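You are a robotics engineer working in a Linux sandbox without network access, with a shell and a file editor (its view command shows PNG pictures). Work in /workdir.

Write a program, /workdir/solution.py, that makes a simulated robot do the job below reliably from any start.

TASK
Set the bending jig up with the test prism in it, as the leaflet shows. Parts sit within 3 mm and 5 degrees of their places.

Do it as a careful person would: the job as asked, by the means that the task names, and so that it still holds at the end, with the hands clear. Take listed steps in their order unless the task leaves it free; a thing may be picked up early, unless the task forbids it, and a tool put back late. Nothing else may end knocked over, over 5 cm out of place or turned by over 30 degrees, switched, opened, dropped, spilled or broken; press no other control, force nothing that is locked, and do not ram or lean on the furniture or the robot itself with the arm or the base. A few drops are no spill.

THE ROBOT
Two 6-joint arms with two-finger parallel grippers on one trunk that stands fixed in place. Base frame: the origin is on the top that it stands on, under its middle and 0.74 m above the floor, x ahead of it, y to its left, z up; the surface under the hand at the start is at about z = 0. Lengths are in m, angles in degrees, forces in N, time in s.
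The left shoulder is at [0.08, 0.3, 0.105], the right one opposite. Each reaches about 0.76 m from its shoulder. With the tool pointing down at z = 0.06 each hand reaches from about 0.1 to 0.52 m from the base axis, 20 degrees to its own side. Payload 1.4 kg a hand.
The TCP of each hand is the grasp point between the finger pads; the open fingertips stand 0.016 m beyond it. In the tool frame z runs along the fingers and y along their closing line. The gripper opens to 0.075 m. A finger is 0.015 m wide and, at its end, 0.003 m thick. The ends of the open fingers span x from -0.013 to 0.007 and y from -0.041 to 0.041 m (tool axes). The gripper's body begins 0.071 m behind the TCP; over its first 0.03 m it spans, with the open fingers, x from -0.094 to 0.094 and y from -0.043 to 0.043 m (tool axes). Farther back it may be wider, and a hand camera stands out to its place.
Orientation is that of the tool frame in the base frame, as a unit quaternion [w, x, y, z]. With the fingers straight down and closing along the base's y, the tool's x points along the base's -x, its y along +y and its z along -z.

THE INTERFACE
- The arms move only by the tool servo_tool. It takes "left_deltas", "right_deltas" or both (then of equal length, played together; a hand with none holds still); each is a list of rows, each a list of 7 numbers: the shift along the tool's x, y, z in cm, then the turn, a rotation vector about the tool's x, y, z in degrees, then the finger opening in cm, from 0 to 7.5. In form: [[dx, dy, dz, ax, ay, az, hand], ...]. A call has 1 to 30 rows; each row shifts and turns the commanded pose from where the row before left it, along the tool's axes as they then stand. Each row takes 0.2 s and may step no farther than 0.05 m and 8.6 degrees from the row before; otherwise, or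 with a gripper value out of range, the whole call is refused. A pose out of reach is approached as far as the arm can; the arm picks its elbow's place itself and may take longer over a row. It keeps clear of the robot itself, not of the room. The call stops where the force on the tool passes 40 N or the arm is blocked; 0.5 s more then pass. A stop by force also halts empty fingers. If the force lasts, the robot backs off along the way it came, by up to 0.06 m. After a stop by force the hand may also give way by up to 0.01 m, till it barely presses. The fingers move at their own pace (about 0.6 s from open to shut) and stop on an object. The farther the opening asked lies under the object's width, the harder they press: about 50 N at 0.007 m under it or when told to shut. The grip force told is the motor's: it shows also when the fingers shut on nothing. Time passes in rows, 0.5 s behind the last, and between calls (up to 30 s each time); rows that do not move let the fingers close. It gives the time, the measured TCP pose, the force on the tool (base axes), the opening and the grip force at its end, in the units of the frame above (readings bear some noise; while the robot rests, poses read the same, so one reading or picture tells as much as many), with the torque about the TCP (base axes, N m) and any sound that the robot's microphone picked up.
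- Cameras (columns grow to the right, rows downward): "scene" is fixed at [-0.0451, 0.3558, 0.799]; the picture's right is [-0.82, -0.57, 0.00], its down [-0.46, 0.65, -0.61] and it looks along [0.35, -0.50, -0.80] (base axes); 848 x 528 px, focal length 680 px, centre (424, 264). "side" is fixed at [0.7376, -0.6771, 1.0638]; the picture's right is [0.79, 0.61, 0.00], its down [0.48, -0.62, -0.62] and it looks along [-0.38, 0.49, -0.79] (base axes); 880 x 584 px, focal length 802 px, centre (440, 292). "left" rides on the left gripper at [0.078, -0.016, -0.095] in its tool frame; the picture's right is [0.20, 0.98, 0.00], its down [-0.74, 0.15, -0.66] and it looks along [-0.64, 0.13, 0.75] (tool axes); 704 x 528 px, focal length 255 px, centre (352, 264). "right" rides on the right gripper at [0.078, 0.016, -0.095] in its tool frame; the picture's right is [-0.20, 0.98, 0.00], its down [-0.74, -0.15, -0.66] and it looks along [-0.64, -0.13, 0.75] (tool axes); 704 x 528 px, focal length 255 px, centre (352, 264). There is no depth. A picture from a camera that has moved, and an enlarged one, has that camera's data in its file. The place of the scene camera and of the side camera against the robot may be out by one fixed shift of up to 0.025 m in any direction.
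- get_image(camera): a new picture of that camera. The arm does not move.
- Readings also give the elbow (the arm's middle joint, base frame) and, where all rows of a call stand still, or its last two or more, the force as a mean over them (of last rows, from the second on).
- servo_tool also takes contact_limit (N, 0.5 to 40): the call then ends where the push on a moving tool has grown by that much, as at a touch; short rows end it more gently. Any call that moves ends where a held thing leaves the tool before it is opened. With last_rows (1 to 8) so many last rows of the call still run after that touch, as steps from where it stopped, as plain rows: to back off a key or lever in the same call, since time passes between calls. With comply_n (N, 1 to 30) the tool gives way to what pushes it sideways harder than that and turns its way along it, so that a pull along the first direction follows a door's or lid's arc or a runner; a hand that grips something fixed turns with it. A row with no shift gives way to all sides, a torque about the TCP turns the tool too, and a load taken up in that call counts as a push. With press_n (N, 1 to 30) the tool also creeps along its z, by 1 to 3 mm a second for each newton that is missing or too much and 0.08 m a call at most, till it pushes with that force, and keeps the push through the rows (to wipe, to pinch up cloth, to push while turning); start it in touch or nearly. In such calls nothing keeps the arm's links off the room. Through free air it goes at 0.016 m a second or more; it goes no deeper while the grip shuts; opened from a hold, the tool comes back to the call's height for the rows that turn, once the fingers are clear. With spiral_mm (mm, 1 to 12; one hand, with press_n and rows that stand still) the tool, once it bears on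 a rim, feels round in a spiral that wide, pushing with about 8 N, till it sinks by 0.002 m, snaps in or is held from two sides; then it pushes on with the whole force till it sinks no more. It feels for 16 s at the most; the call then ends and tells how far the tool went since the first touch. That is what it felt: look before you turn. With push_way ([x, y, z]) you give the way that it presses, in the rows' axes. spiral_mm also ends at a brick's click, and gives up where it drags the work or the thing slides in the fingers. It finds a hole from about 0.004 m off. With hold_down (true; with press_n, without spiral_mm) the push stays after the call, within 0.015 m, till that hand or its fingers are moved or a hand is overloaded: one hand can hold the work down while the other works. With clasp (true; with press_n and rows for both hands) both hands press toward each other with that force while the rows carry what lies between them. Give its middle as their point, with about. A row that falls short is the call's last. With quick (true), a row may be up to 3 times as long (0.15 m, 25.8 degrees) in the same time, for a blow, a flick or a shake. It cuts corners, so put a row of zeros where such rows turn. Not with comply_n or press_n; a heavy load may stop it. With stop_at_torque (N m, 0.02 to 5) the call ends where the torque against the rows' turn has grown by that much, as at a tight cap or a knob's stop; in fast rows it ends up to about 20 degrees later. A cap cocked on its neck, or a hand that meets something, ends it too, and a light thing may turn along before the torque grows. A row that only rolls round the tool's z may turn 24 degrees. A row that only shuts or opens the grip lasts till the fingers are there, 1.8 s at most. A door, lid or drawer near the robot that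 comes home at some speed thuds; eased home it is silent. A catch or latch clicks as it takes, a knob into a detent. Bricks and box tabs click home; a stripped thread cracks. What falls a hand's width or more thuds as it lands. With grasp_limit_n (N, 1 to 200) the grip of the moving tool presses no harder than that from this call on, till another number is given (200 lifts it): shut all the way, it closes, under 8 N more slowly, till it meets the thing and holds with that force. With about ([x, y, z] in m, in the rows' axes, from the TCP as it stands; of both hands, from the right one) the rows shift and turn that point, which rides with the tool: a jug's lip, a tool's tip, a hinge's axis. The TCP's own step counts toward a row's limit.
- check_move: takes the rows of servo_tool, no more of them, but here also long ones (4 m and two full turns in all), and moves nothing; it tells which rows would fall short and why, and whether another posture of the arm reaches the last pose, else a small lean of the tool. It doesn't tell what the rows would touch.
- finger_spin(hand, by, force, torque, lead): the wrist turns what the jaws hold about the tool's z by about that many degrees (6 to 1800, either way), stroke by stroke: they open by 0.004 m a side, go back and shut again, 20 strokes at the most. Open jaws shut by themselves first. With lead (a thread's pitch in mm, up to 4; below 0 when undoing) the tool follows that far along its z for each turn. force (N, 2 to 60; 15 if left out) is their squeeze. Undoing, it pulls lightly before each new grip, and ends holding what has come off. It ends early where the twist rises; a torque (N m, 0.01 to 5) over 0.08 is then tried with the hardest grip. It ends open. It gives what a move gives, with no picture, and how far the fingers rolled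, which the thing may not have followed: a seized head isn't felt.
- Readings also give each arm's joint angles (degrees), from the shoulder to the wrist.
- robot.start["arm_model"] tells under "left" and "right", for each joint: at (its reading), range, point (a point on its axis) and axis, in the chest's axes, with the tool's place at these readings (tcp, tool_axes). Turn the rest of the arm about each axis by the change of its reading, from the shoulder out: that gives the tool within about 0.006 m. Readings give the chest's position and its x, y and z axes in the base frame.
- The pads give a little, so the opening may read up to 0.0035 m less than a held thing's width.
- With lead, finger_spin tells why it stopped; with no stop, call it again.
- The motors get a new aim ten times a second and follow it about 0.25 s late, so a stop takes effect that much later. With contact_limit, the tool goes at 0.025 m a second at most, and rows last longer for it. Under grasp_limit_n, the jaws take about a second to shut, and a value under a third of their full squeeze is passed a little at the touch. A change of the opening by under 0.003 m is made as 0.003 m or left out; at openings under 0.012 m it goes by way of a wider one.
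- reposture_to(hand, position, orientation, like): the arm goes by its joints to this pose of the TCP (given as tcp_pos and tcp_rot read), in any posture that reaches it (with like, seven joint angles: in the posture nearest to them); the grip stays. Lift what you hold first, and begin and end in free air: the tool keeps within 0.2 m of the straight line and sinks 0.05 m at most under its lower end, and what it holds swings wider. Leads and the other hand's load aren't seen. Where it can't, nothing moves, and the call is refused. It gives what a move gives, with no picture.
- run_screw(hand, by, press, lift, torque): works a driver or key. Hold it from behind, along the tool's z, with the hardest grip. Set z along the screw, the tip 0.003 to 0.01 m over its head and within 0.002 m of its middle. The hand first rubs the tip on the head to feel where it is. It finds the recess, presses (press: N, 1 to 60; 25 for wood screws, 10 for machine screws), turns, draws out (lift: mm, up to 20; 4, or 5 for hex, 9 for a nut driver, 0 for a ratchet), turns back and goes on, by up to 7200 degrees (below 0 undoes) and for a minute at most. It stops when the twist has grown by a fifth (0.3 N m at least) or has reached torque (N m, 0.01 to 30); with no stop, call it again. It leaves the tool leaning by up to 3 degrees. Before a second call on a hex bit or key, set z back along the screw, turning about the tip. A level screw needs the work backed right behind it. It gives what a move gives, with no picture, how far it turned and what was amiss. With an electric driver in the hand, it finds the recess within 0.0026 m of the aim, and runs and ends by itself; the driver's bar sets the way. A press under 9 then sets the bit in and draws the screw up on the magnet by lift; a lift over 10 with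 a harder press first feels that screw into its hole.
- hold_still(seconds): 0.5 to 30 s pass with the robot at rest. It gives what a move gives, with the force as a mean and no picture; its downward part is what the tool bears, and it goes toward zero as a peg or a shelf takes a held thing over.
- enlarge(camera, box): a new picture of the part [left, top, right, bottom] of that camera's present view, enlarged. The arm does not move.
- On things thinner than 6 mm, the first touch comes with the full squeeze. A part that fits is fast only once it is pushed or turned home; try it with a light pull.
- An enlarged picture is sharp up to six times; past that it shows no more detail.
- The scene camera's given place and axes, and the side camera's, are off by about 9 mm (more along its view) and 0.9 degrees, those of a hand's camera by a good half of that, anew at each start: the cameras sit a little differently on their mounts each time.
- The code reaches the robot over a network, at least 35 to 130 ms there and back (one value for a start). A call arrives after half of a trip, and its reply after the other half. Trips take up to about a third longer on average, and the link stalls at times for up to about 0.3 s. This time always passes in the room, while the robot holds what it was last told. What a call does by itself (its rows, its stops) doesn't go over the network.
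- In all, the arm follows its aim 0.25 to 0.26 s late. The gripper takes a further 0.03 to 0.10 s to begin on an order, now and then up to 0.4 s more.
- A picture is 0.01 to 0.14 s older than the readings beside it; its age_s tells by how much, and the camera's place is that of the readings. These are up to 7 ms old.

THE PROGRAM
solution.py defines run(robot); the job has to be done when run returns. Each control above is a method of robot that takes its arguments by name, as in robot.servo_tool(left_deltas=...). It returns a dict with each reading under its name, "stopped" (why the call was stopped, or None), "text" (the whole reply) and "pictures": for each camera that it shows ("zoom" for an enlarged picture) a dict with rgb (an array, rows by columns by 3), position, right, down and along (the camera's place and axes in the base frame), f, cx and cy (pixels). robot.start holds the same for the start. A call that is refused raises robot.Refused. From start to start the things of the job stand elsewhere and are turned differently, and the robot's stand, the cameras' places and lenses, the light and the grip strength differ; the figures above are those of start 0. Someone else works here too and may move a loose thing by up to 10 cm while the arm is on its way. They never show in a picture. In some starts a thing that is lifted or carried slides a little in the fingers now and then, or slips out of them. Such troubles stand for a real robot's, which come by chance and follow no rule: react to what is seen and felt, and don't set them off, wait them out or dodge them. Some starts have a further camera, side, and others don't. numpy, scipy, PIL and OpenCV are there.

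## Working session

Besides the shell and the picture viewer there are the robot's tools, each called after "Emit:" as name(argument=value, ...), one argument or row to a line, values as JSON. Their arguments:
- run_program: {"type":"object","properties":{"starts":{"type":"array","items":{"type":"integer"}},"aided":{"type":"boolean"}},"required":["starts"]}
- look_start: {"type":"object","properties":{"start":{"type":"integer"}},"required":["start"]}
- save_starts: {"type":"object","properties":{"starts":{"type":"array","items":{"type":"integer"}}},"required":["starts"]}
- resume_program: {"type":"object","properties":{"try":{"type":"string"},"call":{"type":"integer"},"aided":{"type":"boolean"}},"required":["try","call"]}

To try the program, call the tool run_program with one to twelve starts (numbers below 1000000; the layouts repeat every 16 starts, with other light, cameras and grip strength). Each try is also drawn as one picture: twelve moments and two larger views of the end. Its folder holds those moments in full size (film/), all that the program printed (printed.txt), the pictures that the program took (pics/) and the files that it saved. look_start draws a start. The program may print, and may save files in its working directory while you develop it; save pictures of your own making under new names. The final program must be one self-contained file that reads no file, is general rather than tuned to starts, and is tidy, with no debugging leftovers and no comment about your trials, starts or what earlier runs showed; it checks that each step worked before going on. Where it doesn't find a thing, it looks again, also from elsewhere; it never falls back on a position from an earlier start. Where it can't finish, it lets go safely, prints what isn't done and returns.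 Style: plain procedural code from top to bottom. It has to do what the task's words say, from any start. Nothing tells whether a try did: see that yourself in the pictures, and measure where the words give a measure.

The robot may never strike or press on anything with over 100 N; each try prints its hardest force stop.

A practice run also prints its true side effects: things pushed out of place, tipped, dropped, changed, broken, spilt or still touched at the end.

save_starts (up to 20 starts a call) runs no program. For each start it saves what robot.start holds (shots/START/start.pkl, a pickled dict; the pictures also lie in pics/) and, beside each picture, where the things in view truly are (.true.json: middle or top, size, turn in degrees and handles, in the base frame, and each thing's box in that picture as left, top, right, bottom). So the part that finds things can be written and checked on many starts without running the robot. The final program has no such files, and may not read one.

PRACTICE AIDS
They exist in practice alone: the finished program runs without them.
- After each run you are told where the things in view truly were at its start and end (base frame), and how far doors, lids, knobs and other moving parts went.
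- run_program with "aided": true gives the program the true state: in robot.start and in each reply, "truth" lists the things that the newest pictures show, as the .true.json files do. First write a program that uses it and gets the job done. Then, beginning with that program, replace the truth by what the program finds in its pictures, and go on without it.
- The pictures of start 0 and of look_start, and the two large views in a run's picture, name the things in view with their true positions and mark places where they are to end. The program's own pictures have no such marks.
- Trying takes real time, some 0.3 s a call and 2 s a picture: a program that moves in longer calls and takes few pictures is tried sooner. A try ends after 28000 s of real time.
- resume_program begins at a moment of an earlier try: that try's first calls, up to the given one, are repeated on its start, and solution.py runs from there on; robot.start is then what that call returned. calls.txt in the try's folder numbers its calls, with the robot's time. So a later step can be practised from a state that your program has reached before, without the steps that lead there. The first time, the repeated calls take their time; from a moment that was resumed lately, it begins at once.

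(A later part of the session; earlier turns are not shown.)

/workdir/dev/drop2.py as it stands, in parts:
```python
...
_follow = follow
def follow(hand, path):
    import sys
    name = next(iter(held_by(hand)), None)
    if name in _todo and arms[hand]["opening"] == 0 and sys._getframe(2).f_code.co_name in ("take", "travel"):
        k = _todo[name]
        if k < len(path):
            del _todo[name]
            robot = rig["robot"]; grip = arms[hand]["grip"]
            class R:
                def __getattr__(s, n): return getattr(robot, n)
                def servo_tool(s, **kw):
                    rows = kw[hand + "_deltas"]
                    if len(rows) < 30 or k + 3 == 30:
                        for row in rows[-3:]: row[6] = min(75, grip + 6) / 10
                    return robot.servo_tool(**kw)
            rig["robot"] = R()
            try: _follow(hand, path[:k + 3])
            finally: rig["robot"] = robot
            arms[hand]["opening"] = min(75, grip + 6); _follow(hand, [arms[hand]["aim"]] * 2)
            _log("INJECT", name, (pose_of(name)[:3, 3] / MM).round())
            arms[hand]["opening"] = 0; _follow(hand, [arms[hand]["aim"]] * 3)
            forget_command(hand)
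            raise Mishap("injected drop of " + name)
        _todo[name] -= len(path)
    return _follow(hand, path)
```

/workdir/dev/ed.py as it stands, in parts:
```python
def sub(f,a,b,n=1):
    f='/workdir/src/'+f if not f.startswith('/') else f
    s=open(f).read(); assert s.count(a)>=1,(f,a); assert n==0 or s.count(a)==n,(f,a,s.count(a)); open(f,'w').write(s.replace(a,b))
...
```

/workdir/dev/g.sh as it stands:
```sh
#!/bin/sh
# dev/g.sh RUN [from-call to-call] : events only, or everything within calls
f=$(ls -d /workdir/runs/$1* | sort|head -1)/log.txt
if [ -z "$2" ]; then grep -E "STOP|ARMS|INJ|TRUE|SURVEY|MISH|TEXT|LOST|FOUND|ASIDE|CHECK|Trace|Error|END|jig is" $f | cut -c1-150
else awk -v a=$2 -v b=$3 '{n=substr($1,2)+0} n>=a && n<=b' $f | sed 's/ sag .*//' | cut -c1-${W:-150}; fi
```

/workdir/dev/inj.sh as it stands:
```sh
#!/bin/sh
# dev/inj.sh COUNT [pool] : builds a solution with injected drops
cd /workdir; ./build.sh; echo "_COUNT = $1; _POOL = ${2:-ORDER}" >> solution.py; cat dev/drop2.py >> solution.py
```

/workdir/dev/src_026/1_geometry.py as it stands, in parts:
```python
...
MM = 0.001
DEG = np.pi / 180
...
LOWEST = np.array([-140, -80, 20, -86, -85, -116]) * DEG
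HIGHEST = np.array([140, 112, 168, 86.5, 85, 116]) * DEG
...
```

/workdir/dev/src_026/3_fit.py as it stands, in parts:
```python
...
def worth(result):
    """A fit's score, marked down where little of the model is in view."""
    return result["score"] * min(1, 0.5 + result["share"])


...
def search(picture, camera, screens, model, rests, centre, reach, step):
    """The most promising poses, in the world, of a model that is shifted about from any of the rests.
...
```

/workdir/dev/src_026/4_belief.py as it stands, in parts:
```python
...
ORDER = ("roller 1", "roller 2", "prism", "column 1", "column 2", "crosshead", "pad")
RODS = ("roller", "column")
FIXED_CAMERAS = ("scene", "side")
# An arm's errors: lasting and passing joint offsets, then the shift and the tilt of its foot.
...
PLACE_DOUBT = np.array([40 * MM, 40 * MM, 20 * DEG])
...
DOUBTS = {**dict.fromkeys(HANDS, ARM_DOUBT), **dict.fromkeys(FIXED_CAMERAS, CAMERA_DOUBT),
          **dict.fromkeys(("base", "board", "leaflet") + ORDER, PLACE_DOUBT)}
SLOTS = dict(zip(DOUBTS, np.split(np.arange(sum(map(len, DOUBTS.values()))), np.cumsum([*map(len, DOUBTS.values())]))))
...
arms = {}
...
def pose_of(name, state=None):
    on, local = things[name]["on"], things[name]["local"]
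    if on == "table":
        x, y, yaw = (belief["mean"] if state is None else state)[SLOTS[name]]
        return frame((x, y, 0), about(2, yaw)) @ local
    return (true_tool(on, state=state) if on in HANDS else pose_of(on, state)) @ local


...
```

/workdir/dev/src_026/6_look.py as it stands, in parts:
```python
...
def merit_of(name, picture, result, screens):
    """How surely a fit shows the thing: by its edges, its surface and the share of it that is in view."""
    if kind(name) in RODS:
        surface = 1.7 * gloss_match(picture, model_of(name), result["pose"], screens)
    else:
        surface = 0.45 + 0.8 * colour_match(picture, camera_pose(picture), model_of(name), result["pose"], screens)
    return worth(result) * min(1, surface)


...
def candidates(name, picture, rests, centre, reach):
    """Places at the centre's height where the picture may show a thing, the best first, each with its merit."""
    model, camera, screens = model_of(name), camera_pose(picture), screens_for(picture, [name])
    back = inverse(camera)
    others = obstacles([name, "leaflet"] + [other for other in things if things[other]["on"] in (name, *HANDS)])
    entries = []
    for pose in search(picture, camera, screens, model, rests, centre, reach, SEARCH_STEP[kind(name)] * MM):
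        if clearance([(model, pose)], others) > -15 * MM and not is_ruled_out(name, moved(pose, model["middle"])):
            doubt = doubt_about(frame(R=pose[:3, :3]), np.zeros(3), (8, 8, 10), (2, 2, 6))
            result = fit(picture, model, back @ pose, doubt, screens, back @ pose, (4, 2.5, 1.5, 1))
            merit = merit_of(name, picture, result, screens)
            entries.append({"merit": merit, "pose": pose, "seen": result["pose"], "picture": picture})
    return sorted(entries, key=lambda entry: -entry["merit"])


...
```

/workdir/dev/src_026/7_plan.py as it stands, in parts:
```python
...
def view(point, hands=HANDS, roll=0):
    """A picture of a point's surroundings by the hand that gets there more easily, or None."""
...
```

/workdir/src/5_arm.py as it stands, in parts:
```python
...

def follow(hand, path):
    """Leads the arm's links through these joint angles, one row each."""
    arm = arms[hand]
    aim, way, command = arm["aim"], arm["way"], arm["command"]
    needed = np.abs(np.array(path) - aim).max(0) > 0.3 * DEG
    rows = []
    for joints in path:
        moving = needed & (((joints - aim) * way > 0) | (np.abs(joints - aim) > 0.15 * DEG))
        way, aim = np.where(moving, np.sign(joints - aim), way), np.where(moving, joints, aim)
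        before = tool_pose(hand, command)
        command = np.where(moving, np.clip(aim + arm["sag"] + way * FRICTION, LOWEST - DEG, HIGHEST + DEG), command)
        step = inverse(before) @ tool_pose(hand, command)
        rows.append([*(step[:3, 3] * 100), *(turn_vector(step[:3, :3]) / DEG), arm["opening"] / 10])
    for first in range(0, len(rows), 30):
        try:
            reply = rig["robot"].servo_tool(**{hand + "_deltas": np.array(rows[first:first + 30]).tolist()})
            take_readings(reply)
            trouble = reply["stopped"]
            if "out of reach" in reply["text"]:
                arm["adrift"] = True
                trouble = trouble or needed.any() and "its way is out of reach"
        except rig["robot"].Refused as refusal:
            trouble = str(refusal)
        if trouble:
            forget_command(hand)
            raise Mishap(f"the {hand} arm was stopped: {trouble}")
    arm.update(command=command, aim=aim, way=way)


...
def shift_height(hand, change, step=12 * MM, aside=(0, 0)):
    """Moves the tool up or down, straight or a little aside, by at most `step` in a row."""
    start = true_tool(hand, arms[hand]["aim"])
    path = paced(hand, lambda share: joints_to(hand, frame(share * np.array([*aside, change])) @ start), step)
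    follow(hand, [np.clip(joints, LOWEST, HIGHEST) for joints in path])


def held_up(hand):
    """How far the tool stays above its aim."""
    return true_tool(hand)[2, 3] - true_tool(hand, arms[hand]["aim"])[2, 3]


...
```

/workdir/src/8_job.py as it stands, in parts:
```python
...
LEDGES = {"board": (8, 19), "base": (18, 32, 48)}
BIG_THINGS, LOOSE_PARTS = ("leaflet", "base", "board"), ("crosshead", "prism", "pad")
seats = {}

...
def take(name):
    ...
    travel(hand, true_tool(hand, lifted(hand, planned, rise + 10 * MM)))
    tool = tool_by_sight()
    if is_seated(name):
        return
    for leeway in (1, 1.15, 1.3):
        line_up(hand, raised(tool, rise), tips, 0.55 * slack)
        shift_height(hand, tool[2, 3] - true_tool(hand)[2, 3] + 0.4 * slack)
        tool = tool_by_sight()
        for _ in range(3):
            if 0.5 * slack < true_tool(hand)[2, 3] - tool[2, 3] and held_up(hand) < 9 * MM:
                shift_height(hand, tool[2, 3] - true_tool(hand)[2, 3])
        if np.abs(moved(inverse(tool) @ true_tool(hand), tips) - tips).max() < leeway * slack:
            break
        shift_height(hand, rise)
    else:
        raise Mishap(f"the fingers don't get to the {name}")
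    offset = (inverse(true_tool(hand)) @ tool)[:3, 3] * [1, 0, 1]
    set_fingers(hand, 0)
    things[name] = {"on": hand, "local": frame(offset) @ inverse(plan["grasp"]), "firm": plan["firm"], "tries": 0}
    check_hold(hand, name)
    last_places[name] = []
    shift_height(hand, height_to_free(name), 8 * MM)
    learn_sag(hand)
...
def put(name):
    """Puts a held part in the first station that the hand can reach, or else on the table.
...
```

View /tmp/a.png

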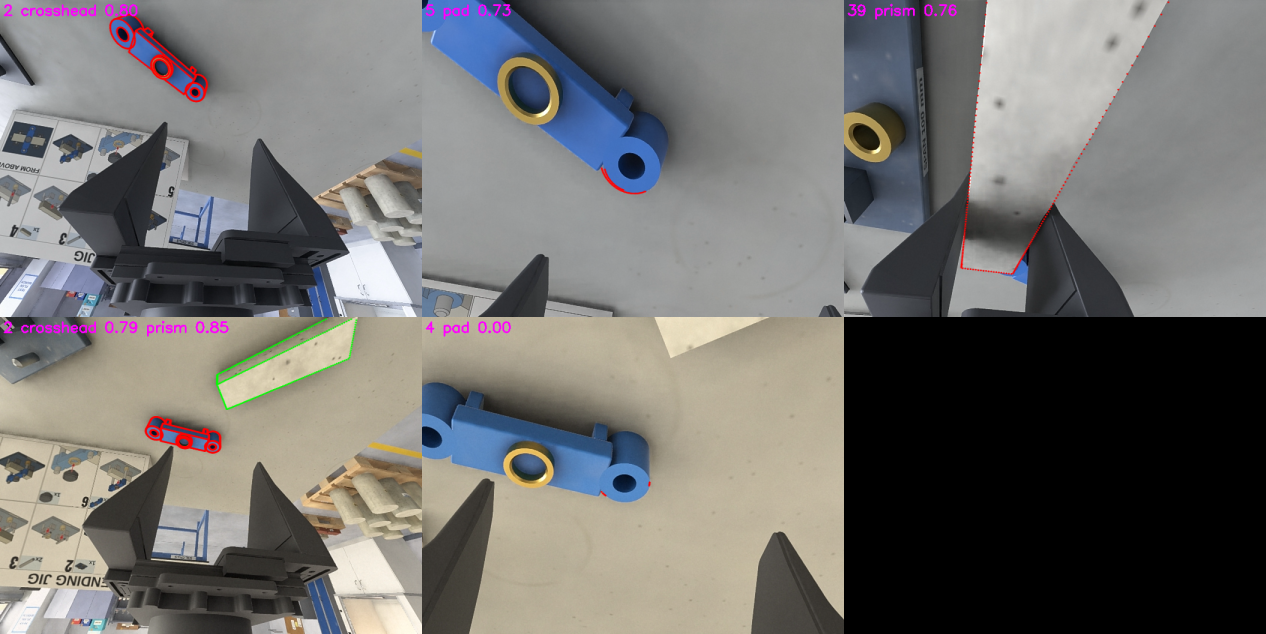

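```bash
cd /workdir; dev/g.sh 027_start173 145 171 | grep -v -E "fit|cand"; grep -h "PLAN crosshead" runs/027_start173/log.txt; echo; dev/g.sh 027_start171 166 183 | grep -v -E "fit|cand"; dev/g.sh 027_start171 195 207 | grep -v -E "cand"
```

```text
[145 336s]   fingers right 0 31.7 59.9
[146 340s]   shift r z=93 err [-0.1 -0.9 -6. ] 0.8 F [ -9. -11.  -8.] w=31.7
[147 340s] PLAN crosshead ('right', 0.14, [67, 20, 81, 64, -2, -3], [3.0, -0.0, 30.0], 0)
[148 347s]   swing r z=171 err [0.4 1.1 0.5] 0.4 F [2. 2. 1.] w=31.7
[149 347s]   SEAT crosshead [-0.3  0.8 61.2] [-0.4  0.3  0.2]
[150 351s]   swing r z=163 err [ 0.3 -0.2 -1.1] 0.4 F [-2. -2. -3.] w=31.7
[151 351s]   SEAT crosshead [ 0.4 -0.3 51.9] [-0.3  0.3 -0.1]
[152 355s]   shift r z=154 err [-0.7  0.2 -1.6] 0.4 F [2. 6. 0.] w=31.7
[153 356s]   shift r z=144 err [-0.7  0.2 -1. ] 0.5 F [3. 7. 0.] w=31.7
[154 358s]   shift r z=134 err [-1.1  0.8 -1.2] 0.3 F [ 3.  4. -1.] w=31.7
[154 358s] INJECT aside 349
[155 359s]   shift r z=128 err [-1.3 -0.1 -0.7] 0.4 F [ 1.  6. -0.] w=31.7
[156 361s]   shift r z=118 err [-1.2 -0.2 -1.5] 0.4 F [ 3. 10. -0.] w=31.7
[157 362s]   shift r z=110 err [-1.4 -0.3  0.8] 0.3 F [2. 8. 2.] w=31.7
[158 362s]   SEAT crosshead [ 1.9 -0.6  0.4] [-0.3  0.1 -0.2]
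[159 366s]   shift r z=118 err [-1.4 -0.9 -0.4] 0.4 F [-1. -0. -6.] w=31.7
[160 367s]   shift r z=110 err [-1.3 -0.5  0.4] 0.4 F [ 1.  5. -1.] w=31.7
[161 367s]   SEAT crosshead [ 1.8 -0.2  0.5] [-0.2  0.3 -0.2]
[162 371s]   shift r z=117 err [-1.1 -0.2  0.8] 0.4 F [-1. -0. -6.] w=31.7
[163 372s]   shift r z=111 err [-1.4 -0.9  0.2] 0.4 F [ 2.  6. -0.] w=31.7
[164 372s]   SEAT crosshead [ 1.8 -0.6  0.9] [-0.2  0.4 -0.2]
[165 375s]   shift r z=118 err [-1.3 -0.6  0.1] 0.4 F [ 2.  6. -2.] w=31.7
[166 376s]   shift r z=111 err [-1.5 -0.9  0.2] 0.4 F [-0.  2. -2.] w=31.7
[167 377s]   shift r z=108 err [-1.5 -0.8  1.7] 0.4 F [2. 8. 2.] w=31.7
[168 377s]   SEAT crosshead [1.7 0.1 0.2] [ 0.1  0.4 -0.1]
[169 381s]   fingers right 43 42.9 0.1
[170 383s]   shift r z=145 err [0.1 2.  7.6] 1.7 F [-3. -6. -4.] w=42.9
[171 383s] CHECK crosshead [ 1.7 -0.1  0.2] 0.2
[171 383s] PLAN pad ('left', 0.12, [-27, 43, 68, 59, 0, 2], [-59, 8, 93, 69, 1, 2], [2.0, 0.0, 24.0], 58)
[140 327s] PLAN crosshead ('right', 0.17, [49, 48, 58, 61, -6, -27], [67, 20, 83, 63, -2, -3], [3.0, 0.0, 30.0], 56)
[147 340s] PLAN crosshead ('right', 0.14, [67, 20, 81, 64, -2, -3], [3.0, -0.0, 30.0], 0)

[166 390s]   shift l z=128 err [ 0.2  0.  -1.8] 0.5 F [-0. -2. -1.] w=31.9
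[166 390s] INJECT aside 3
[167 392s]   shift l z=122 err [-0.3 -0.2  0.8] 0.4 F [-2. -1. -0.] w=31.9
[168 393s]   shift l z=114 err [-0.5 -0.3  0.9] 0.5 F [-1. -0. -0.] w=31.9
[169 395s]   shift l z=107 err [-0.9 -0.3 -0.1] 0.6 F [-2. -2.  0.] w=31.9
[170 396s]   shift l z=104 err [-0.8 -0.5  0.6] 0.8 F [-1. -3.  3.] w=31.9
[171 396s]   SEAT crosshead [ 0.9  2.1 -0. ] [-0.6  0.6 -0.2]
[172 400s]   shift l z=111 err [-1.2 -1.2 -3.1] 0.8 F [ 1.  0. -6.] w=31.9
[173 401s]   shift l z=107 err [-1.8 -1.4 -0.8] 0.8 F [ 3. -3. -1.] w=31.9
[174 401s]   SEAT crosshead [ 0.3 -1.4  1.2] [-0.6  0.1 -0.3]
[175 405s]   shift l z=111 err [-1.1 -0.  -1.5] 0.8 F [-4.  3. -7.] w=31.9
[176 406s]   shift l z=105 err [-0.3 -0.4  1.4] 0.9 F [ 2. -4. -1.] w=31.9
[177 407s]   shift l z=102 err [-0.5 -0.2  2.4] 0.8 F [ 2. -4.  1.] w=31.9
[178 407s]   SEAT crosshead [-0.1  2.1 -0. ] [-0.7 -0.3 -0.1]
[179 411s]   shift l z=110 err [-1.2 -0.4 -1.4] 0.9 F [-0.  2. -6.] w=31.9
[180 412s]   shift l z=105 err [-1.3 -1.6  2.3] 1.0 F [ 2. -2. -1.] w=31.9
[181 413s]   shift l z=101 err [-1.4 -1.4  3.3] 0.9 F [ 4. -3.  2.] w=31.9
[182 413s]   rss 182 230
[182 413s]   SEAT crosshead [ 0.5 -1.2  0.1] [-0.6 -0.6 -0.1]
[183 418s]   fingers left 43 42.9 0.0
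[195 445s]   swing l z=167 err [-0.9  1.  -1.3] 0.1 F [-5.  2. -3.] w=32.3
[196 445s]   fit #65 left f452 base s=0.78 sh=0.35 chi=1 [ 0.1 -0.4 -1. ] [-0.1  0.2 -0.1]
[196 445s]   fit #65 left f452 base s=0.78 sh=0.35 chi=0 [ 0.1 -0.5 -0.9] [-0.2  0.3 -0.2]
[196 445s]   fit #65 left f452 crosshead s=0.82 sh=0.86 chi=1 [ 1.1  0.8 -0.7] [0.2 0.2 0.1]
[196 445s]   fit #65 left f452 pad s=0.85 sh=0.78 chi=0 [ 0.2  0.1 -0.1] [ 0.1 -0.1  0. ]
[196 445s]   fit #65 left f452 pad s=0.85 sh=0.78 chi=0 [ 0.2  0.1 -0.1] [ 0.1 -0.1  0. ]
[196 445s]   SEAT pad [-0.8  0.9 32.3] [-0.5 -0.3 -0. ]
[197 448s]   swing l z=148 err [-0.4  0.2  1.8] 0.5 F [-1. -1.  1.] w=32.3
[198 448s]   fit #66 left f432 base s=0.79 sh=0.32 chi=1 [0.3 0.2 0.8] [-0.  -0.1 -0. ]
[198 448s]   fit #66 left f432 base s=0.79 sh=0.32 chi=0 [0.2 0.2 0.9] [-0.1 -0.1 -0.1]
[198 448s]   fit #66 left f432 crosshead s=0.81 sh=0.80 chi=0 [-0.   0.1  0.2] [-0.  -0.1  0. ]
[198 448s]   fit #66 left f432 pad s=0.87 sh=0.78 chi=0 [-0.1 -0.   0. ] [ 0. -0. -0.]
[198 448s]   fit #66 left f432 pad s=0.87 sh=0.78 chi=0 [-0.1 -0.   0. ] [ 0. -0. -0.]
[198 448s]   SEAT pad [-0.3  0.1 14.8] [-0.2 -0.3 -0. ]
[199 451s]   shift l z=143 err [-0.3  0.1  2.1] 0.4 F [-1.  0. -0.] w=32.3
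[200 452s]   shift l z=139 err [ 0.5 -0.5  3.6] 0.5 F [-1. -0.  0.] w=32.3
[201 452s]   fit #67 left f421 base s=0.80 sh=0.31 chi=0 [-0.1 -0.1  0.2] [-0.1  0.  -0. ]
[201 452s]   fit #67 left f421 base s=0.80 sh=0.31 chi=0 [-0.2 -0.1  0.3] [-0.2  0.  -0. ]
[201 452s]   fit #67 left f421 crosshead s=0.80 sh=0.76 chi=0 [-0.  -0.1 -0.1] [ 0.1 -0.   0.1]
[201 452s]   fit #67 left f421 pad s=0.89 sh=0.78 chi=0 [-0.1 -0.   0.1] [ 0.   0.1 -0. ]
[201 452s]   fit #67 left f421 pad s=0.89 sh=0.78 chi=0 [-0.1 -0.   0.1] [ 0.   0.1 -0. ]
[201 452s]   SEAT pad [-0.  -0.8  8. ] [-0.1  0.3  0.1]
[201 452s] MISHAP the pad does not go home
[202 456s]   shift l z=159 err [ 1.4 -0.4 -0.1] 0.4 F [-3.  2. -5.] w=32.3
[203 456s]   fit #68 left f848 pad s=0.89 sh=0.78 chi=0 [-0. -0.  0.] [ 0.  -0.1 -0. ]
[203 456s]   fit #68 left f848 pad s=0.89 sh=0.78 chi=0 [-0. -0.  0.] [ 0.  -0.1 -0. ]
[203 456s] PLAN pad ('left', 0.13, [-43, 4, 98, 71, 1, -7], [2.0, 0.0, 24.0], 0)
[204 461s]   swing l z=166 err [-0.1  0.7  0.4] 0.4 F [-1. -0.  2.] w=32.3
[205 461s]   fit #69 left f468 base s=0.78 sh=0.34 chi=0 [ 0.1 -0.3 -0.2] [-0.1  0.1 -0.1]
[205 461s]   fit #69 left f468 base s=0.78 sh=0.34 chi=0 [ 0.  -0.3 -0.2] [-0.1  0.2 -0.1]
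[205 461s]   fit #69 left f468 crosshead s=0.83 sh=0.86 chi=0 [-0.1 -0.   0. ] [-0.1 -0.1 -0. ]
[205 461s]   fit #69 left f468 pad s=0.88 sh=0.78 chi=0 [ 0.2  0.  -0.2] [ 0. -0.  0.]
[205 461s]   fit #69 left f468 pad s=0.88 sh=0.78 chi=0 [ 0.2  0.  -0.2] [ 0. -0.  0.]
[205 461s]   SEAT pad [ 0.7  0.3 32.4] [-0.3 -0.1  0.2]
[206 465s]   swing l z=148 err [ 0.1 -0.8  1.6] 0.1 F [-1. -1.  1.] w=32.3
[207 465s]   rss 182 230
[207 465s]   fit #70 left f445 base s=0.79 sh=0.32 chi=0 [-0.   0.2  0.1] [-0.   0.1 -0. ]
[207 465s]   fit #70 left f445 base s=0.79 sh=0.32 chi=0 [-0.1  0.2  0.1] [-0.1  0.1 -0. ]
[207 465s]   fit #70 left f445 crosshead s=0.82 sh=0.80 chi=0 [-0.  0. -0.] [ 0.  -0.1  0. ]
[207 465s]   fit #70 left f445 pad s=0.90 sh=0.78 chi=0 [-0.1  0.   0. ] [-0.   0.1 -0. ]
[207 465s]   fit #70 left f445 pad s=0.90 sh=0.78 chi=0 [-0.1  0.   0. ] [-0.   0.1 -0. ]
[207 465s]   SEAT pad [-0.6 -0.7 15.5] [0.  0.2 0. ]
```

```bash
cd /workdir; cat > /tmp/e.py <<'EOF'
import sys; sys.path.insert(0, "dev")
from ed import *
sub("5_arm.py", '''def follow(hand, path):
    """Leads the arm's links through these joint angles, one row each."""
    arm = arms[hand]
    aim, way, command = arm["aim"], arm["way"], arm["command"]
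    needed = np.abs(np.array(path) - aim).max(0) > 0.3 * DEG
''', '''def follow(hand, path, least=0.3 * DEG):
    """Leads the arm's links through these joint angles, one row each; a joint with too little to do stays put."""
    arm = arms[hand]
    aim, way, command = arm["aim"], arm["way"], arm["command"]
    needed = np.abs(np.array(path) - aim).max(0) > least
''')
sub("5_arm.py", '''    follow(hand, [np.clip(joints, LOWEST, HIGHEST) for joints in path])
''', '''    follow(hand, [np.clip(joints, LOWEST, HIGHEST) for joints in path], (0.12 if any(aside) else 0.3) * DEG)
''')
sub("8_job.py", '''    for _ in range(3):
        goal = pose_of("base") @ seat
        aside = (goal - pose_of("crosshead"))[:2, 3]
        if np.linalg.norm(aside) < 1.3 * MM:
            return
        shift_height(hand, held_up(hand) + 6 * MM, 5 * MM, aside)
''', '''    for _ in range(4):
        goal = pose_of("base") @ seat
        miss = (pose_of("crosshead") - goal)[:2, 3]
        if np.linalg.norm(miss) < 1.5 * MM:
            return
        shift_height(hand, held_up(hand) + 6 * MM, 5 * MM, -0.6 * miss)
''')
sub("6_look.py", '''            merit = merit_of(name, picture, result, screens)
            entries''', '''            merit = merit_of(name, picture, result, screens) * (min(1, 2 * result["share"]) if name in ORDER else 1)
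            entries''')
EOF
python3 /tmp/e.py
python3 - <<'EOF'
import re,glob,collections
# share of first sighting of loose parts in surveys
out=collections.defaultdict(list)
for f in sorted(glob.glob('/workdir/runs/02[3-7]_*/log.txt')):
    seen=set()
    for l in open(f):
        if 'SURVEY' in l: break
        m=re.search(r'fit #\d+ (\w+) f\d+ (pad|prism|crosshead) s=([\d.]+) sh=([\d.]+)',l)
        if m and m[2] not in seen:
            seen.add(m[2]); out[m[2]].append((float(m[4]),float(m[3]),f.split('/')[-2]))
for k,v in out.items(): print(k,len(v),sorted(v)[:7])
EOF
```

```text
crosshead 37 [(0.65, 0.72, '026_start5'), (0.67, 0.75, '024_start149'), (0.83, 0.75, '026_start10'), (0.84, 0.53, '025_start168'), (0.84, 0.74, '023_start146'), (0.86, 0.7, '026_start2'), (0.86, 0.83, '027_start170')]
pad 37 [(0.26, 0.89, '026_start7'), (0.27, 0.7, '027_start172'), (0.27, 0.83, '024_start151'), (0.28, 0.88, '023_start148'), (0.31, 0.7, '023_start140'), (0.31, 0.95, '026_start1'), (0.35, 0.7, '023_start144')]
prism 36 [(0.35, 0.89, '024_start147'), (0.41, 0.74, '023_start148'), (0.41, 0.77, '024_start164'), (0.56, 0.81, '026_start7'), (0.57, 0.72, '023_start146'), (0.58, 0.88, '026_start2'), (0.61, 0.84, '024_start155')]
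```

```bash
cd /workdir; cat > dev/survey.py <<'EOF'
import re,glob,sys,ast
import numpy as np
# survey result against the first true places (from the film's log)
for f in sorted(glob.glob(f'/workdir/runs/{sys.argv[1]}/log.txt')):
    t=open(f).read(); pre=t.split('SURVEY')[0]
    sh=[(m[1],float(m[3]),float(m[2])) for m in re.finditer(r'fit #\d+ \w+ f\d+ (pad) s=([\d.]+) sh=([\d.]+)',pre)]
    lost=re.findall(r'LOST pad.*',t)
    print(f.split('/')[-2], sh[-1:], lost[:1])
EOF
python3 dev/survey.py '02[3-7]_*' | awk '{print}' | sort -t, -k2 | head -16
```

```text
026_start1 [('pad', 0.0, 0.0)] ['LOST pad [518. 315.  11.]']
026_start7 [('pad', 0.26, 0.89)] []
027_start172 [('pad', 0.27, 0.73)] ['LOST pad [444. 255.  11.]']
024_start151 [('pad', 0.27, 0.83)] []
023_start148 [('pad', 0.28, 0.91)] []
023_start140 [('pad', 0.31, 0.69)] ['LOST pad [445. 254.  11.]']
023_start144 [('pad', 0.37, 0.74)] ['LOST pad [497.  32.  11.]']
024_start145 [('pad', 0.37, 0.91)] ['LOST pad [511. 194.  11.]']
024_start164 [('pad', 0.39, 0.74)] []
026_start3 [('pad', 0.55, 0.79)] []
024_start147 [('pad', 0.59, 0.82)] []
027_start176 [('pad', 1.0, 0.59)] []
026_start2 [('pad', 1.0, 0.74)] []
024_start150 [('pad', 1.0, 0.75)] []
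024_start168 [('pad', 1.0, 0.75)] []
027_start175 [('pad', 1.0, 0.75)] []
```

```bash
cd /workdir; cat > /tmp/e.py <<'EOF'
import sys; sys.path.insert(0, "dev")
from ed import *
sub("6_look.py", '''            merit = merit_of(name, picture, result, screens) * (min(1, 2 * result["share"]) if name in ORDER else 1)
''', '''            merit = merit_of(name, picture, result, screens)
''')
sub("6_look.py", '''    """How surely a fit shows the thing: by its edges, its surface and the share of it that is in view."""
''', '''    """How surely a fit shows the thing: by its edges, its surface and the share of it that is in view.

    A loose part that is mostly hidden counts little, as the edge of what hides it may pass for its own.
    """
''')
sub("6_look.py", '''    return worth(result) * min(1, surface)
''', '''    return worth(result) * min(1, surface) * (min(1, result["share"] / 0.6) if name in LOOSE_PARTS else 1)
''')
sub("8_job.py", '''BIG_THINGS, LOOSE_PARTS = ("leaflet", "base", "board"), ("crosshead", "prism", "pad")
''', '')
sub("4_belief.py", '''RODS = ("roller", "column")
''', '''BIG_THINGS, LOOSE_PARTS, RODS = ("leaflet", "base", "board"), ("crosshead", "prism", "pad"), ("roller", "column")
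''')
sub("4_belief.py", '''dict.fromkeys(("base", "board", "leaflet") + ORDER, PLACE_DOUBT)''', '''dict.fromkeys(BIG_THINGS + ORDER, PLACE_DOUBT)''')
sub("/workdir/dev/drop2.py", '''def follow(hand, path):''', '''def _callers():
    import sys
    f, out = sys._getframe(1), []
    while f: out.append(f.f_code.co_name); f = f.f_back
    return out
def follow(hand, path, *more):''')
sub("/workdir/dev/drop2.py", '''sys._getframe(2).f_code.co_name in ("take", "travel")''', '''{"take", "travel"} & set(_callers())''')
sub("/workdir/dev/drop2.py", '''    return _follow(hand, path)''', '''    return _follow(hand, path, *more)''')
EOF
python3 /tmp/e.py; grep -n "fit #.*prism" runs/02[67]*/log.txt | grep -o "sh=[0-9.]*" | sort | uniq -c | sort -k2 | awk '{printf "%s:%s ",$2,$1}'; dev/inj.sh 2;
```

```text
sh=0.22:1 sh=0.27:1 sh=0.32:1 sh=0.44:1 sh=0.51:1 sh=0.52:1 sh=0.56:1 sh=0.57:3 sh=0.58:1 sh=0.59:1 sh=0.60:1 sh=0.63:3 sh=0.65:1 sh=0.68:1 sh=0.69:2 sh=0.71:1 sh=0.72:2 sh=0.73:1 sh=0.74:3 sh=0.76:1 sh=0.77:1 sh=0.78:1 sh=0.79:1 sh=0.80:1 sh=0.81:2 sh=0.83:3 sh=0.84:3 sh=0.85:10 sh=0.86:12 sh=0.87:7 sh=0.88:1 sh=0.89:7 sh=0.90:1 sh=0.91:7 sh=0.92:7 sh=0.93:15 sh=0.94:4 sh=0.95:6 sh=0.96:4 sh=0.97:3 sh=0.98:4 sh=0.99:7 sh=1.00:210 1961 solution.py
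```

Emit:
run_program(
  starts=[180,181,182,183,184,185,186,187,188,189],
)

```text
start 180: the program ran to its end; ended at 1165 s after 449 calls; force stops 0; side effects: none; picture: runs/028_start180/film.png
truly, at the start (base frame, m): bending jig base middle [0.49, 0.105, 0.026], turned -92.0 degrees; support roller middle [0.345, -0.3, 0.021], turned -80.0 degrees; guide column middle [0.297, -0.227, 0.063], turned -80.0 degrees; support roller middle [0.354, -0.354, 0.021], turned -80.0 degrees; guide column middle [0.366, -0.215, 0.063], turned -80.0 degrees; test prism middle [0.335, 0.127, 0.02], turned -103.0 degrees; crosshead middle [0.311, -0.048, 0.019], turned 159.0 degrees; pressure pad middle [0.299, 0.281, 0.011], turned 63.0 degrees; jig parts board middle [0.342, -0.28, 0.016], turned -80.0 degrees; leaflet middle [0.731, 0.001, 0.133], turned -88.0 degrees
truly, at the end (base frame, m): bending jig base middle [0.49, 0.105, 0.026], turned -92.0 degrees; support roller middle [0.491, 0.156, 0.035], turned -92.0 degrees; guide column middle [0.433, 0.107, 0.073], turned -52.0 degrees; support roller middle [0.489, 0.056, 0.035], turned -92.0 degrees; guide column middle [0.549, 0.104, 0.073], turned -35.0 degrees; test prism middle [0.491, 0.105, 0.06], turned -92.0 degrees; crosshead middle [0.491, 0.106, 0.099], turned 88.0 degrees; pressure pad middle [0.491, 0.106, 0.122], turned 56.0 degrees
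Trying again, as injected drop of roller 2.
Trying again, as the prism has slid in the fingers.
Trying again, as the prism has slid in the fingers.
Trying again, as the prism has slid in the fingers.
Trying again, as the fingers don't get to the column 1.
Trying again, as the left arm was stopped: stopped in row 13 (left hand): the held thing left the tool; the commanded pose is now the measured one.
Trying again, as the crosshead is not where it should be.
Trying again, as the left arm was stopped: its way is out of reach.
Trying again, as the left arm was stopped: its way is out of reach.
Trying again, as there is no free way for the right arm.
Trying again, as the left arm was stopped: its way is out of reach.
Trying again, as there is no free way for the right arm.
Trying again, as the left arm was stopped: its way is out of reach.
Trying again, as injected drop of crosshead.
The jig is set up.

start 181: the program ran to its end; ended at 1237 s after 358 calls; force stops 0; side effects: none; picture: runs/028_start181/film.png
truly, at the start (base frame, m): bending jig base middle [0.245, -0.071, 0.026], turned 178.0 degrees; support roller middle [0.29, -0.402, 0.021], turned -76.0 degrees; guide column middle [0.237, -0.333, 0.063], turned -76.0 degrees; support roller middle [0.304, -0.456, 0.021], turned -76.0 degrees; guide column middle [0.305, -0.316, 0.063], turned -77.0 degrees; test prism middle [0.151, 0.121, 0.02], turned 117.0 degrees; crosshead middle [0.358, 0.154, 0.019], turned -115.0 degrees; pressure pad middle [0.435, 0.252, 0.011], turned 75.0 degrees; jig parts board middle [0.286, -0.383, 0.016], turned -76.0 degrees; leaflet middle [0.582, -0.169, 0.133], turned -78.0 degrees
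truly, at the end (base frame, m): bending jig base middle [0.245, -0.071, 0.026], turned 178.0 degrees; support roller middle [0.296, -0.073, 0.035], turned -2.0 degrees; guide column middle [0.255, -0.291, 0.063], turned -62.0 degrees; support roller middle [0.195, -0.069, 0.035], turned -2.0 degrees; guide column middle [0.247, -0.013, 0.073], turned -13.0 degrees; test prism middle [0.245, -0.071, 0.06], turned -2.0 degrees; crosshead middle [0.358, 0.154, 0.019], turned -115.0 degrees; pressure pad middle [0.435, 0.252, 0.011], turned 75.0 degrees; jig parts board middle [0.286, -0.383, 0.016], turned -76.0 degrees; leaflet middle [0.582, -0.169, 0.133], turned -78.0 degrees
Trying again, as injected drop of roller 1.
Trying again, as injected drop of column 2.
Trying again, as the column 2 can't be found.
Trying again, as the column 2 is not where it should be.
Trying again, as the column 2 can't be found.
Trying again, as the column 2 is not where it should be.
Trying again, as the left arm was stopped: its way is out of reach.
Trying again, as the left arm was stopped: its way is out of reach.
Trying again, as the left arm was stopped: its way is out of reach.
Trying again, as the left arm was stopped: its way is out of reach.
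Trying again, as the left arm was stopped: its way is out of reach.
The left hand is not parked, as the left arm was stopped: its way is out of reach.
Not fitted: column 2, crosshead, pad.

start 182: the program ran to its end; ended at 713 s after 270 calls; force stops 0; side effects: none; picture: runs/028_start182/film.png
truly, at the start (base frame, m): bending jig base middle [0.406, -0.002, 0.026], turned 21.0 degrees; support roller middle [0.36, -0.279, 0.021], turned -80.0 degrees; guide column middle [0.311, -0.207, 0.063], turned -80.0 degrees; support roller middle [0.37, -0.333, 0.021], turned -80.0 degrees; guide column middle [0.38, -0.194, 0.063], turned -80.0 degrees; test prism middle [0.37, 0.363, 0.02], turned 4.0 degrees; crosshead middle [0.182, 0.049, 0.019], turned -30.0 degrees; pressure pad middle [0.49, 0.21, 0.011], turned -90.0 degrees; jig parts board middle [0.356, -0.26, 0.016], turned -80.0 degrees; leaflet middle [0.676, 0.064, 0.133], turned -92.0 degrees
truly, at the end (base frame, m): bending jig base middle [0.406, -0.002, 0.026], turned 21.0 degrees; support roller middle [0.453, 0.017, 0.035], turned 21.0 degrees; guide column middle [0.428, -0.056, 0.073], turned -12.0 degrees; support roller middle [0.359, -0.02, 0.035], turned 21.0 degrees; guide column middle [0.386, 0.052, 0.073], turned -49.0 degrees; test prism middle [0.407, -0.002, 0.06], turned -159.0 degrees; crosshead middle [0.408, -0.002, 0.099], turned 21.0 degrees; pressure pad middle [0.408, -0.001, 0.122], turned -116.0 degrees
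Trying again, as injected drop of roller 2.
Trying again, as the roller 2 is not where it should be.
Trying again, as injected drop of column 2.
The jig is set up.

start 183: the program ran to its end; ended at 576 s after 237 calls; force stops 0; side effects: none; picture: runs/028_start183/film.png
truly, at the start (base frame, m): bending jig base middle [0.208, -0.014, 0.026], turned 36.0 degrees; support roller middle [0.384, -0.299, 0.021], turned -84.0 degrees; guide column middle [0.342, -0.223, 0.063], turned -84.0 degrees; support roller middle [0.389, -0.354, 0.021], turned -84.0 degrees; guide column middle [0.411, -0.216, 0.063], turned -84.0 degrees; test prism middle [0.229, 0.361, 0.02], turned -5.0 degrees; crosshead middle [0.398, 0.261, 0.019], turned -42.0 degrees; pressure pad middle [0.356, 0.146, 0.011], turned 89.0 degrees; jig parts board middle [0.382, -0.279, 0.016], turned -84.0 degrees; leaflet middle [0.624, -0.059, 0.133], turned -101.0 degrees
truly, at the end (base frame, m): bending jig base middle [0.208, -0.014, 0.026], turned 36.0 degrees; support roller middle [0.248, 0.016, 0.035], turned 36.0 degrees; guide column middle [0.243, -0.061, 0.073], turned -44.0 degrees; support roller middle [0.167, -0.043, 0.035], turned 36.0 degrees; guide column middle [0.174, 0.033, 0.073], turned -30.0 degrees; test prism middle [0.208, -0.015, 0.06], turned -144.0 degrees; crosshead middle [0.209, -0.013, 0.099], turned -144.0 degrees; pressure pad middle [0.209, -0.013, 0.122], turned 45.0 degrees
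Trying again, as injected drop of roller 2.
Trying again, as injected drop of prism.
The jig is set up.

start 184: the program ran to its end; ended at 502 s after 168 calls; force stops 0; side effects: none; picture: runs/028_start184/film.png
truly, at the start (base frame, m): bending jig base middle [0.45, 0.119, 0.026], turned -33.0 degrees; support roller middle [0.292, -0.227, 0.021], turned -117.0 degrees; guide column middle [0.298, -0.139, 0.063], turned -117.0 degrees; support roller middle [0.267, -0.275, 0.021], turned -117.0 degrees; guide column middle [0.36, -0.172, 0.063], turned -117.0 degrees; test prism middle [0.146, 0.152, 0.02], turned -88.0 degrees; crosshead middle [0.395, 0.298, 0.019], turned 90.0 degrees; pressure pad middle [0.577, 0.281, 0.011], turned 78.0 degrees; jig parts board middle [0.301, -0.209, 0.016], turned -117.0 degrees; leaflet middle [0.696, -0.001, 0.133], turned -89.0 degrees
truly, at the end (base frame, m): bending jig base middle [0.45, 0.119, 0.026], turned -33.0 degrees; support roller middle [0.595, -0.015, 0.005], turned -179.0 degrees; guide column middle [0.298, -0.139, 0.063], turned -117.0 degrees; support roller middle [0.267, -0.275, 0.021], turned -117.0 degrees; guide column middle [0.36, -0.172, 0.063], turned -117.0 degrees; test prism middle [0.146, 0.152, 0.02], turned -88.0 degrees; crosshead middle [0.395, 0.298, 0.019], turned 90.0 degrees; pressure pad middle [0.577, 0.281, 0.011], turned 78.0 degrees
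Trying again, as injected drop of roller 1.
Trying again, as no hand can take the roller 1 where it seems to lie.
Trying again, as no hand can take the roller 1 where it seems to lie.
Trying again, as the roller 1 is not where it should be.
Trying again, as the fingers don't get to the roller 1.
Trying again, as the fingers don't get to the roller 1.
Trying again, as the fingers don't get to the roller 1.
Trying again, as the fingers don't get to the roller 1.
Trying again, as the fingers don't get to the roller 1.
Not fitted: roller 1, roller 2, prism, column 1, column 2, crosshead, pad.

start 185: the program ran to its end; ended at 696 s after 264 calls; force stops 0; side effects: none; picture: runs/028_start185/film.png
truly, at the start (base frame, m): bending jig base middle [0.325, -0.077, 0.026], turned -19.0 degrees; support roller middle [0.451, -0.417, 0.021], turned -83.0 degrees; guide column middle [0.407, -0.342, 0.063], turned -83.0 degrees; support roller middle [0.458, -0.471, 0.021], turned -83.0 degrees; guide column middle [0.476, -0.333, 0.063], turned -83.0 degrees; test prism middle [0.196, 0.155, 0.02], turned -7.0 degrees; crosshead middle [0.5, 0.16, 0.019], turned 27.0 degrees; pressure pad middle [0.314, 0.227, 0.011], turned 129.0 degrees; jig parts board middle [0.449, -0.397, 0.016], turned -83.0 degrees
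truly, at the end (base frame, m): bending jig base middle [0.325, -0.077, 0.026], turned -19.0 degrees; support roller middle [0.373, -0.093, 0.035], turned 161.0 degrees; guide column middle [0.307, -0.133, 0.073], turned -37.0 degrees; support roller middle [0.277, -0.061, 0.035], turned -19.0 degrees; guide column middle [0.344, -0.023, 0.073], turned -131.0 degrees; test prism middle [0.326, -0.078, 0.06], turned -19.0 degrees; crosshead middle [0.325, -0.078, 0.099], turned -18.0 degrees; pressure pad middle [0.326, -0.079, 0.122], turned 91.0 degrees
Trying again, as injected drop of roller 1.
Trying again, as the prism is not where it should be.
Trying again, as injected drop of column 1.
The jig is set up.

start 186: the program ran to its end; ended at 652 s after 253 calls; force stops 0; side effects: none; picture: runs/028_start186/film.png
truly, at the start (base frame, m): bending jig base middle [0.398, -0.096, 0.026], turned 4.0 degrees; support roller middle [0.466, -0.377, 0.021], turned -65.0 degrees; guide column middle [0.401, -0.318, 0.063], turned -68.0 degrees; support roller middle [0.489, -0.426, 0.021], turned -65.0 degrees; guide column middle [0.463, -0.29, 0.063], turned -65.0 degrees; test prism middle [0.234, 0.153, 0.02], turned -141.0 degrees; crosshead middle [0.432, 0.108, 0.019], turned -88.0 degrees; pressure pad middle [0.569, 0.319, 0.011], turned 170.0 degrees; jig parts board middle [0.457, -0.359, 0.016], turned -65.0 degrees; leaflet middle [0.73, -0.08, 0.133], turned -90.0 degrees
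truly, at the end (base frame, m): bending jig base middle [0.398, -0.096, 0.026], turned 4.0 degrees; support roller middle [0.448, -0.091, 0.035], turned 4.0 degrees; guide column middle [0.402, -0.153, 0.073], turned -52.0 degrees; support roller middle [0.347, -0.099, 0.035], turned 4.0 degrees; guide column middle [0.394, -0.037, 0.073], turned 48.0 degrees; test prism middle [0.398, -0.095, 0.06], turned -176.0 degrees; crosshead middle [0.398, -0.094, 0.099], turned 4.0 degrees; pressure pad middle [0.398, -0.095, 0.122], turned 121.0 degrees
Trying again, as injected drop of column 1.
Trying again, as there is no free way for the right arm.
Trying again, as there is no free way for the right arm.
Trying again, as the column 1 does not go home.
The jig is set up.

start 187: the program ran to its end; ended at 651 s after 246 calls; force stops 0; side effects: none; picture: runs/028_start187/film.png
truly, at the start (base frame, m): bending jig base middle [0.256, 0.097, 0.026], turned 124.0 degrees; support roller middle [0.333, -0.238, 0.021], turned -114.0 degrees; guide column middle [0.334, -0.15, 0.063], turned -114.0 degrees; support roller middle [0.31, -0.288, 0.021], turned -114.0 degrees; guide column middle [0.398, -0.179, 0.063], turned -114.0 degrees; test prism middle [0.317, 0.41, 0.02], turned 109.0 degrees; crosshead middle [0.498, 0.473, 0.019], turned -136.0 degrees; pressure pad middle [0.451, 0.351, 0.011], turned 108.0 degrees; jig parts board middle [0.341, -0.219, 0.016], turned -114.0 degrees; leaflet middle [0.724, 0.005, 0.133], turned -91.0 degrees
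truly, at the end (base frame, m): bending jig base middle [0.256, 0.097, 0.026], turned 124.0 degrees; support roller middle [0.229, 0.139, 0.035], turned -57.0 degrees; guide column middle [0.209, 0.066, 0.073], turned -66.0 degrees; support roller middle [0.284, 0.056, 0.035], turned 124.0 degrees; guide column middle [0.305, 0.13, 0.073], turned -76.0 degrees; test prism middle [0.257, 0.097, 0.06], turned -56.0 degrees; crosshead middle [0.257, 0.098, 0.099], turned -56.0 degrees; pressure pad middle [0.258, 0.099, 0.122], turned 56.0 degrees
Trying again, as injected drop of roller 2.
Trying again, as no hand can take the roller 2 where it seems to lie.
Trying again, as the roller 2 is not where it should be.
Trying again, as the column 1 does not go home.
The jig is set up.

start 188: the program ran to its end; ended at 1866 s after 452 calls; force stops 0; side effects: none; picture: runs/028_start188/film.png
truly, at the start (base frame, m): bending jig base middle [0.277, -0.011, 0.026], turned 178.0 degrees; support roller middle [0.485, -0.192, 0.021], turned -87.0 degrees; guide column middle [0.447, -0.114, 0.063], turned -87.0 degrees; support roller middle [0.488, -0.247, 0.021], turned -87.0 degrees; guide column middle [0.517, -0.111, 0.063], turned -87.0 degrees; test prism middle [0.207, 0.24, 0.02], turned 141.0 degrees; crosshead middle [0.416, 0.203, 0.019], turned -25.0 degrees; pressure pad middle [0.219, 0.132, 0.011], turned 162.0 degrees; jig parts board middle [0.485, -0.172, 0.016], turned -87.0 degrees; leaflet middle [0.698, 0.061, 0.133], turned -83.0 degrees
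truly, at the end (base frame, m): bending jig base middle [0.277, -0.011, 0.026], turned 178.0 degrees; support roller middle [0.327, -0.013, 0.035], turned -1.0 degrees; guide column middle [0.447, -0.114, 0.063], turned -94.0 degrees; guide column middle [0.279, 0.047, 0.073], turned -51.0 degrees; test prism middle [0.278, -0.011, 0.06], turned 178.0 degrees; crosshead middle [0.416, 0.203, 0.019], turned -25.0 degrees; pressure pad middle [0.219, 0.132, 0.011], turned 162.0 degrees
Trying again, as injected drop of roller 1.
Trying again, as injected drop of column 2.
Trying again, as the column 2 is not where it should be.
Trying again, as the column 2 is not where it should be.
Trying again, as the column 2 is not where it should be.
Trying again, as the column 2 is not where it should be.
Trying again, as the column 2 is not where it should be.
Trying again, as the column 2 is not where it should be.
Trying again, as the column 2 is not where it should be.
Trying again, as the column 2 is not where it should be.
Trying again, as the column 2 is not where it should be.
Trying again, as the column 2 is not where it should be.
Trying again, as the column 2 is not where it should be.
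Not fitted: column 2, crosshead, pad.

start 189: the program ran to its end; ended at 504 s after 201 calls; force stops 0; side effects: none; picture: runs/028_start189/film.png
truly, at the start (base frame, m): bending jig base middle [0.215, 0.036, 0.026], turned -19.0 degrees; support roller middle [0.265, -0.259, 0.021], turned -105.0 degrees; guide column middle [0.252, -0.173, 0.063], turned -105.0 degrees; support roller middle [0.251, -0.312, 0.021], turned -105.0 degrees; guide column middle [0.32, -0.191, 0.063], turned -105.0 degrees; test prism middle [0.426, 0.283, 0.02], turned -179.0 degrees; crosshead middle [0.386, 0.051, 0.019], turned 167.0 degrees; pressure pad middle [0.462, 0.095, 0.011], turned 167.0 degrees; jig parts board middle [0.27, -0.24, 0.016], turned -105.0 degrees; leaflet middle [0.662, 0.115, 0.133], turned -79.0 degrees
truly, at the end (base frame, m): bending jig base middle [0.215, 0.036, 0.026], turned -19.0 degrees; support roller middle [0.262, 0.019, 0.035], turned -19.0 degrees; guide column middle [0.196, -0.019, 0.073], turned -69.0 degrees; support roller middle [0.169, 0.053, 0.035], turned 161.0 degrees; guide column middle [0.234, 0.09, 0.073], turned -59.0 degrees; test prism middle [0.215, 0.037, 0.06], turned 160.0 degrees; crosshead middle [0.215, 0.036, 0.099], turned 160.0 degrees; pressure pad middle [0.216, 0.036, 0.122], turned 137.0 degrees; jig parts board middle [0.27, -0.24, 0.016], turned -105.0 degrees
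Trying again, as injected drop of roller 2.
The jig is set up.
```

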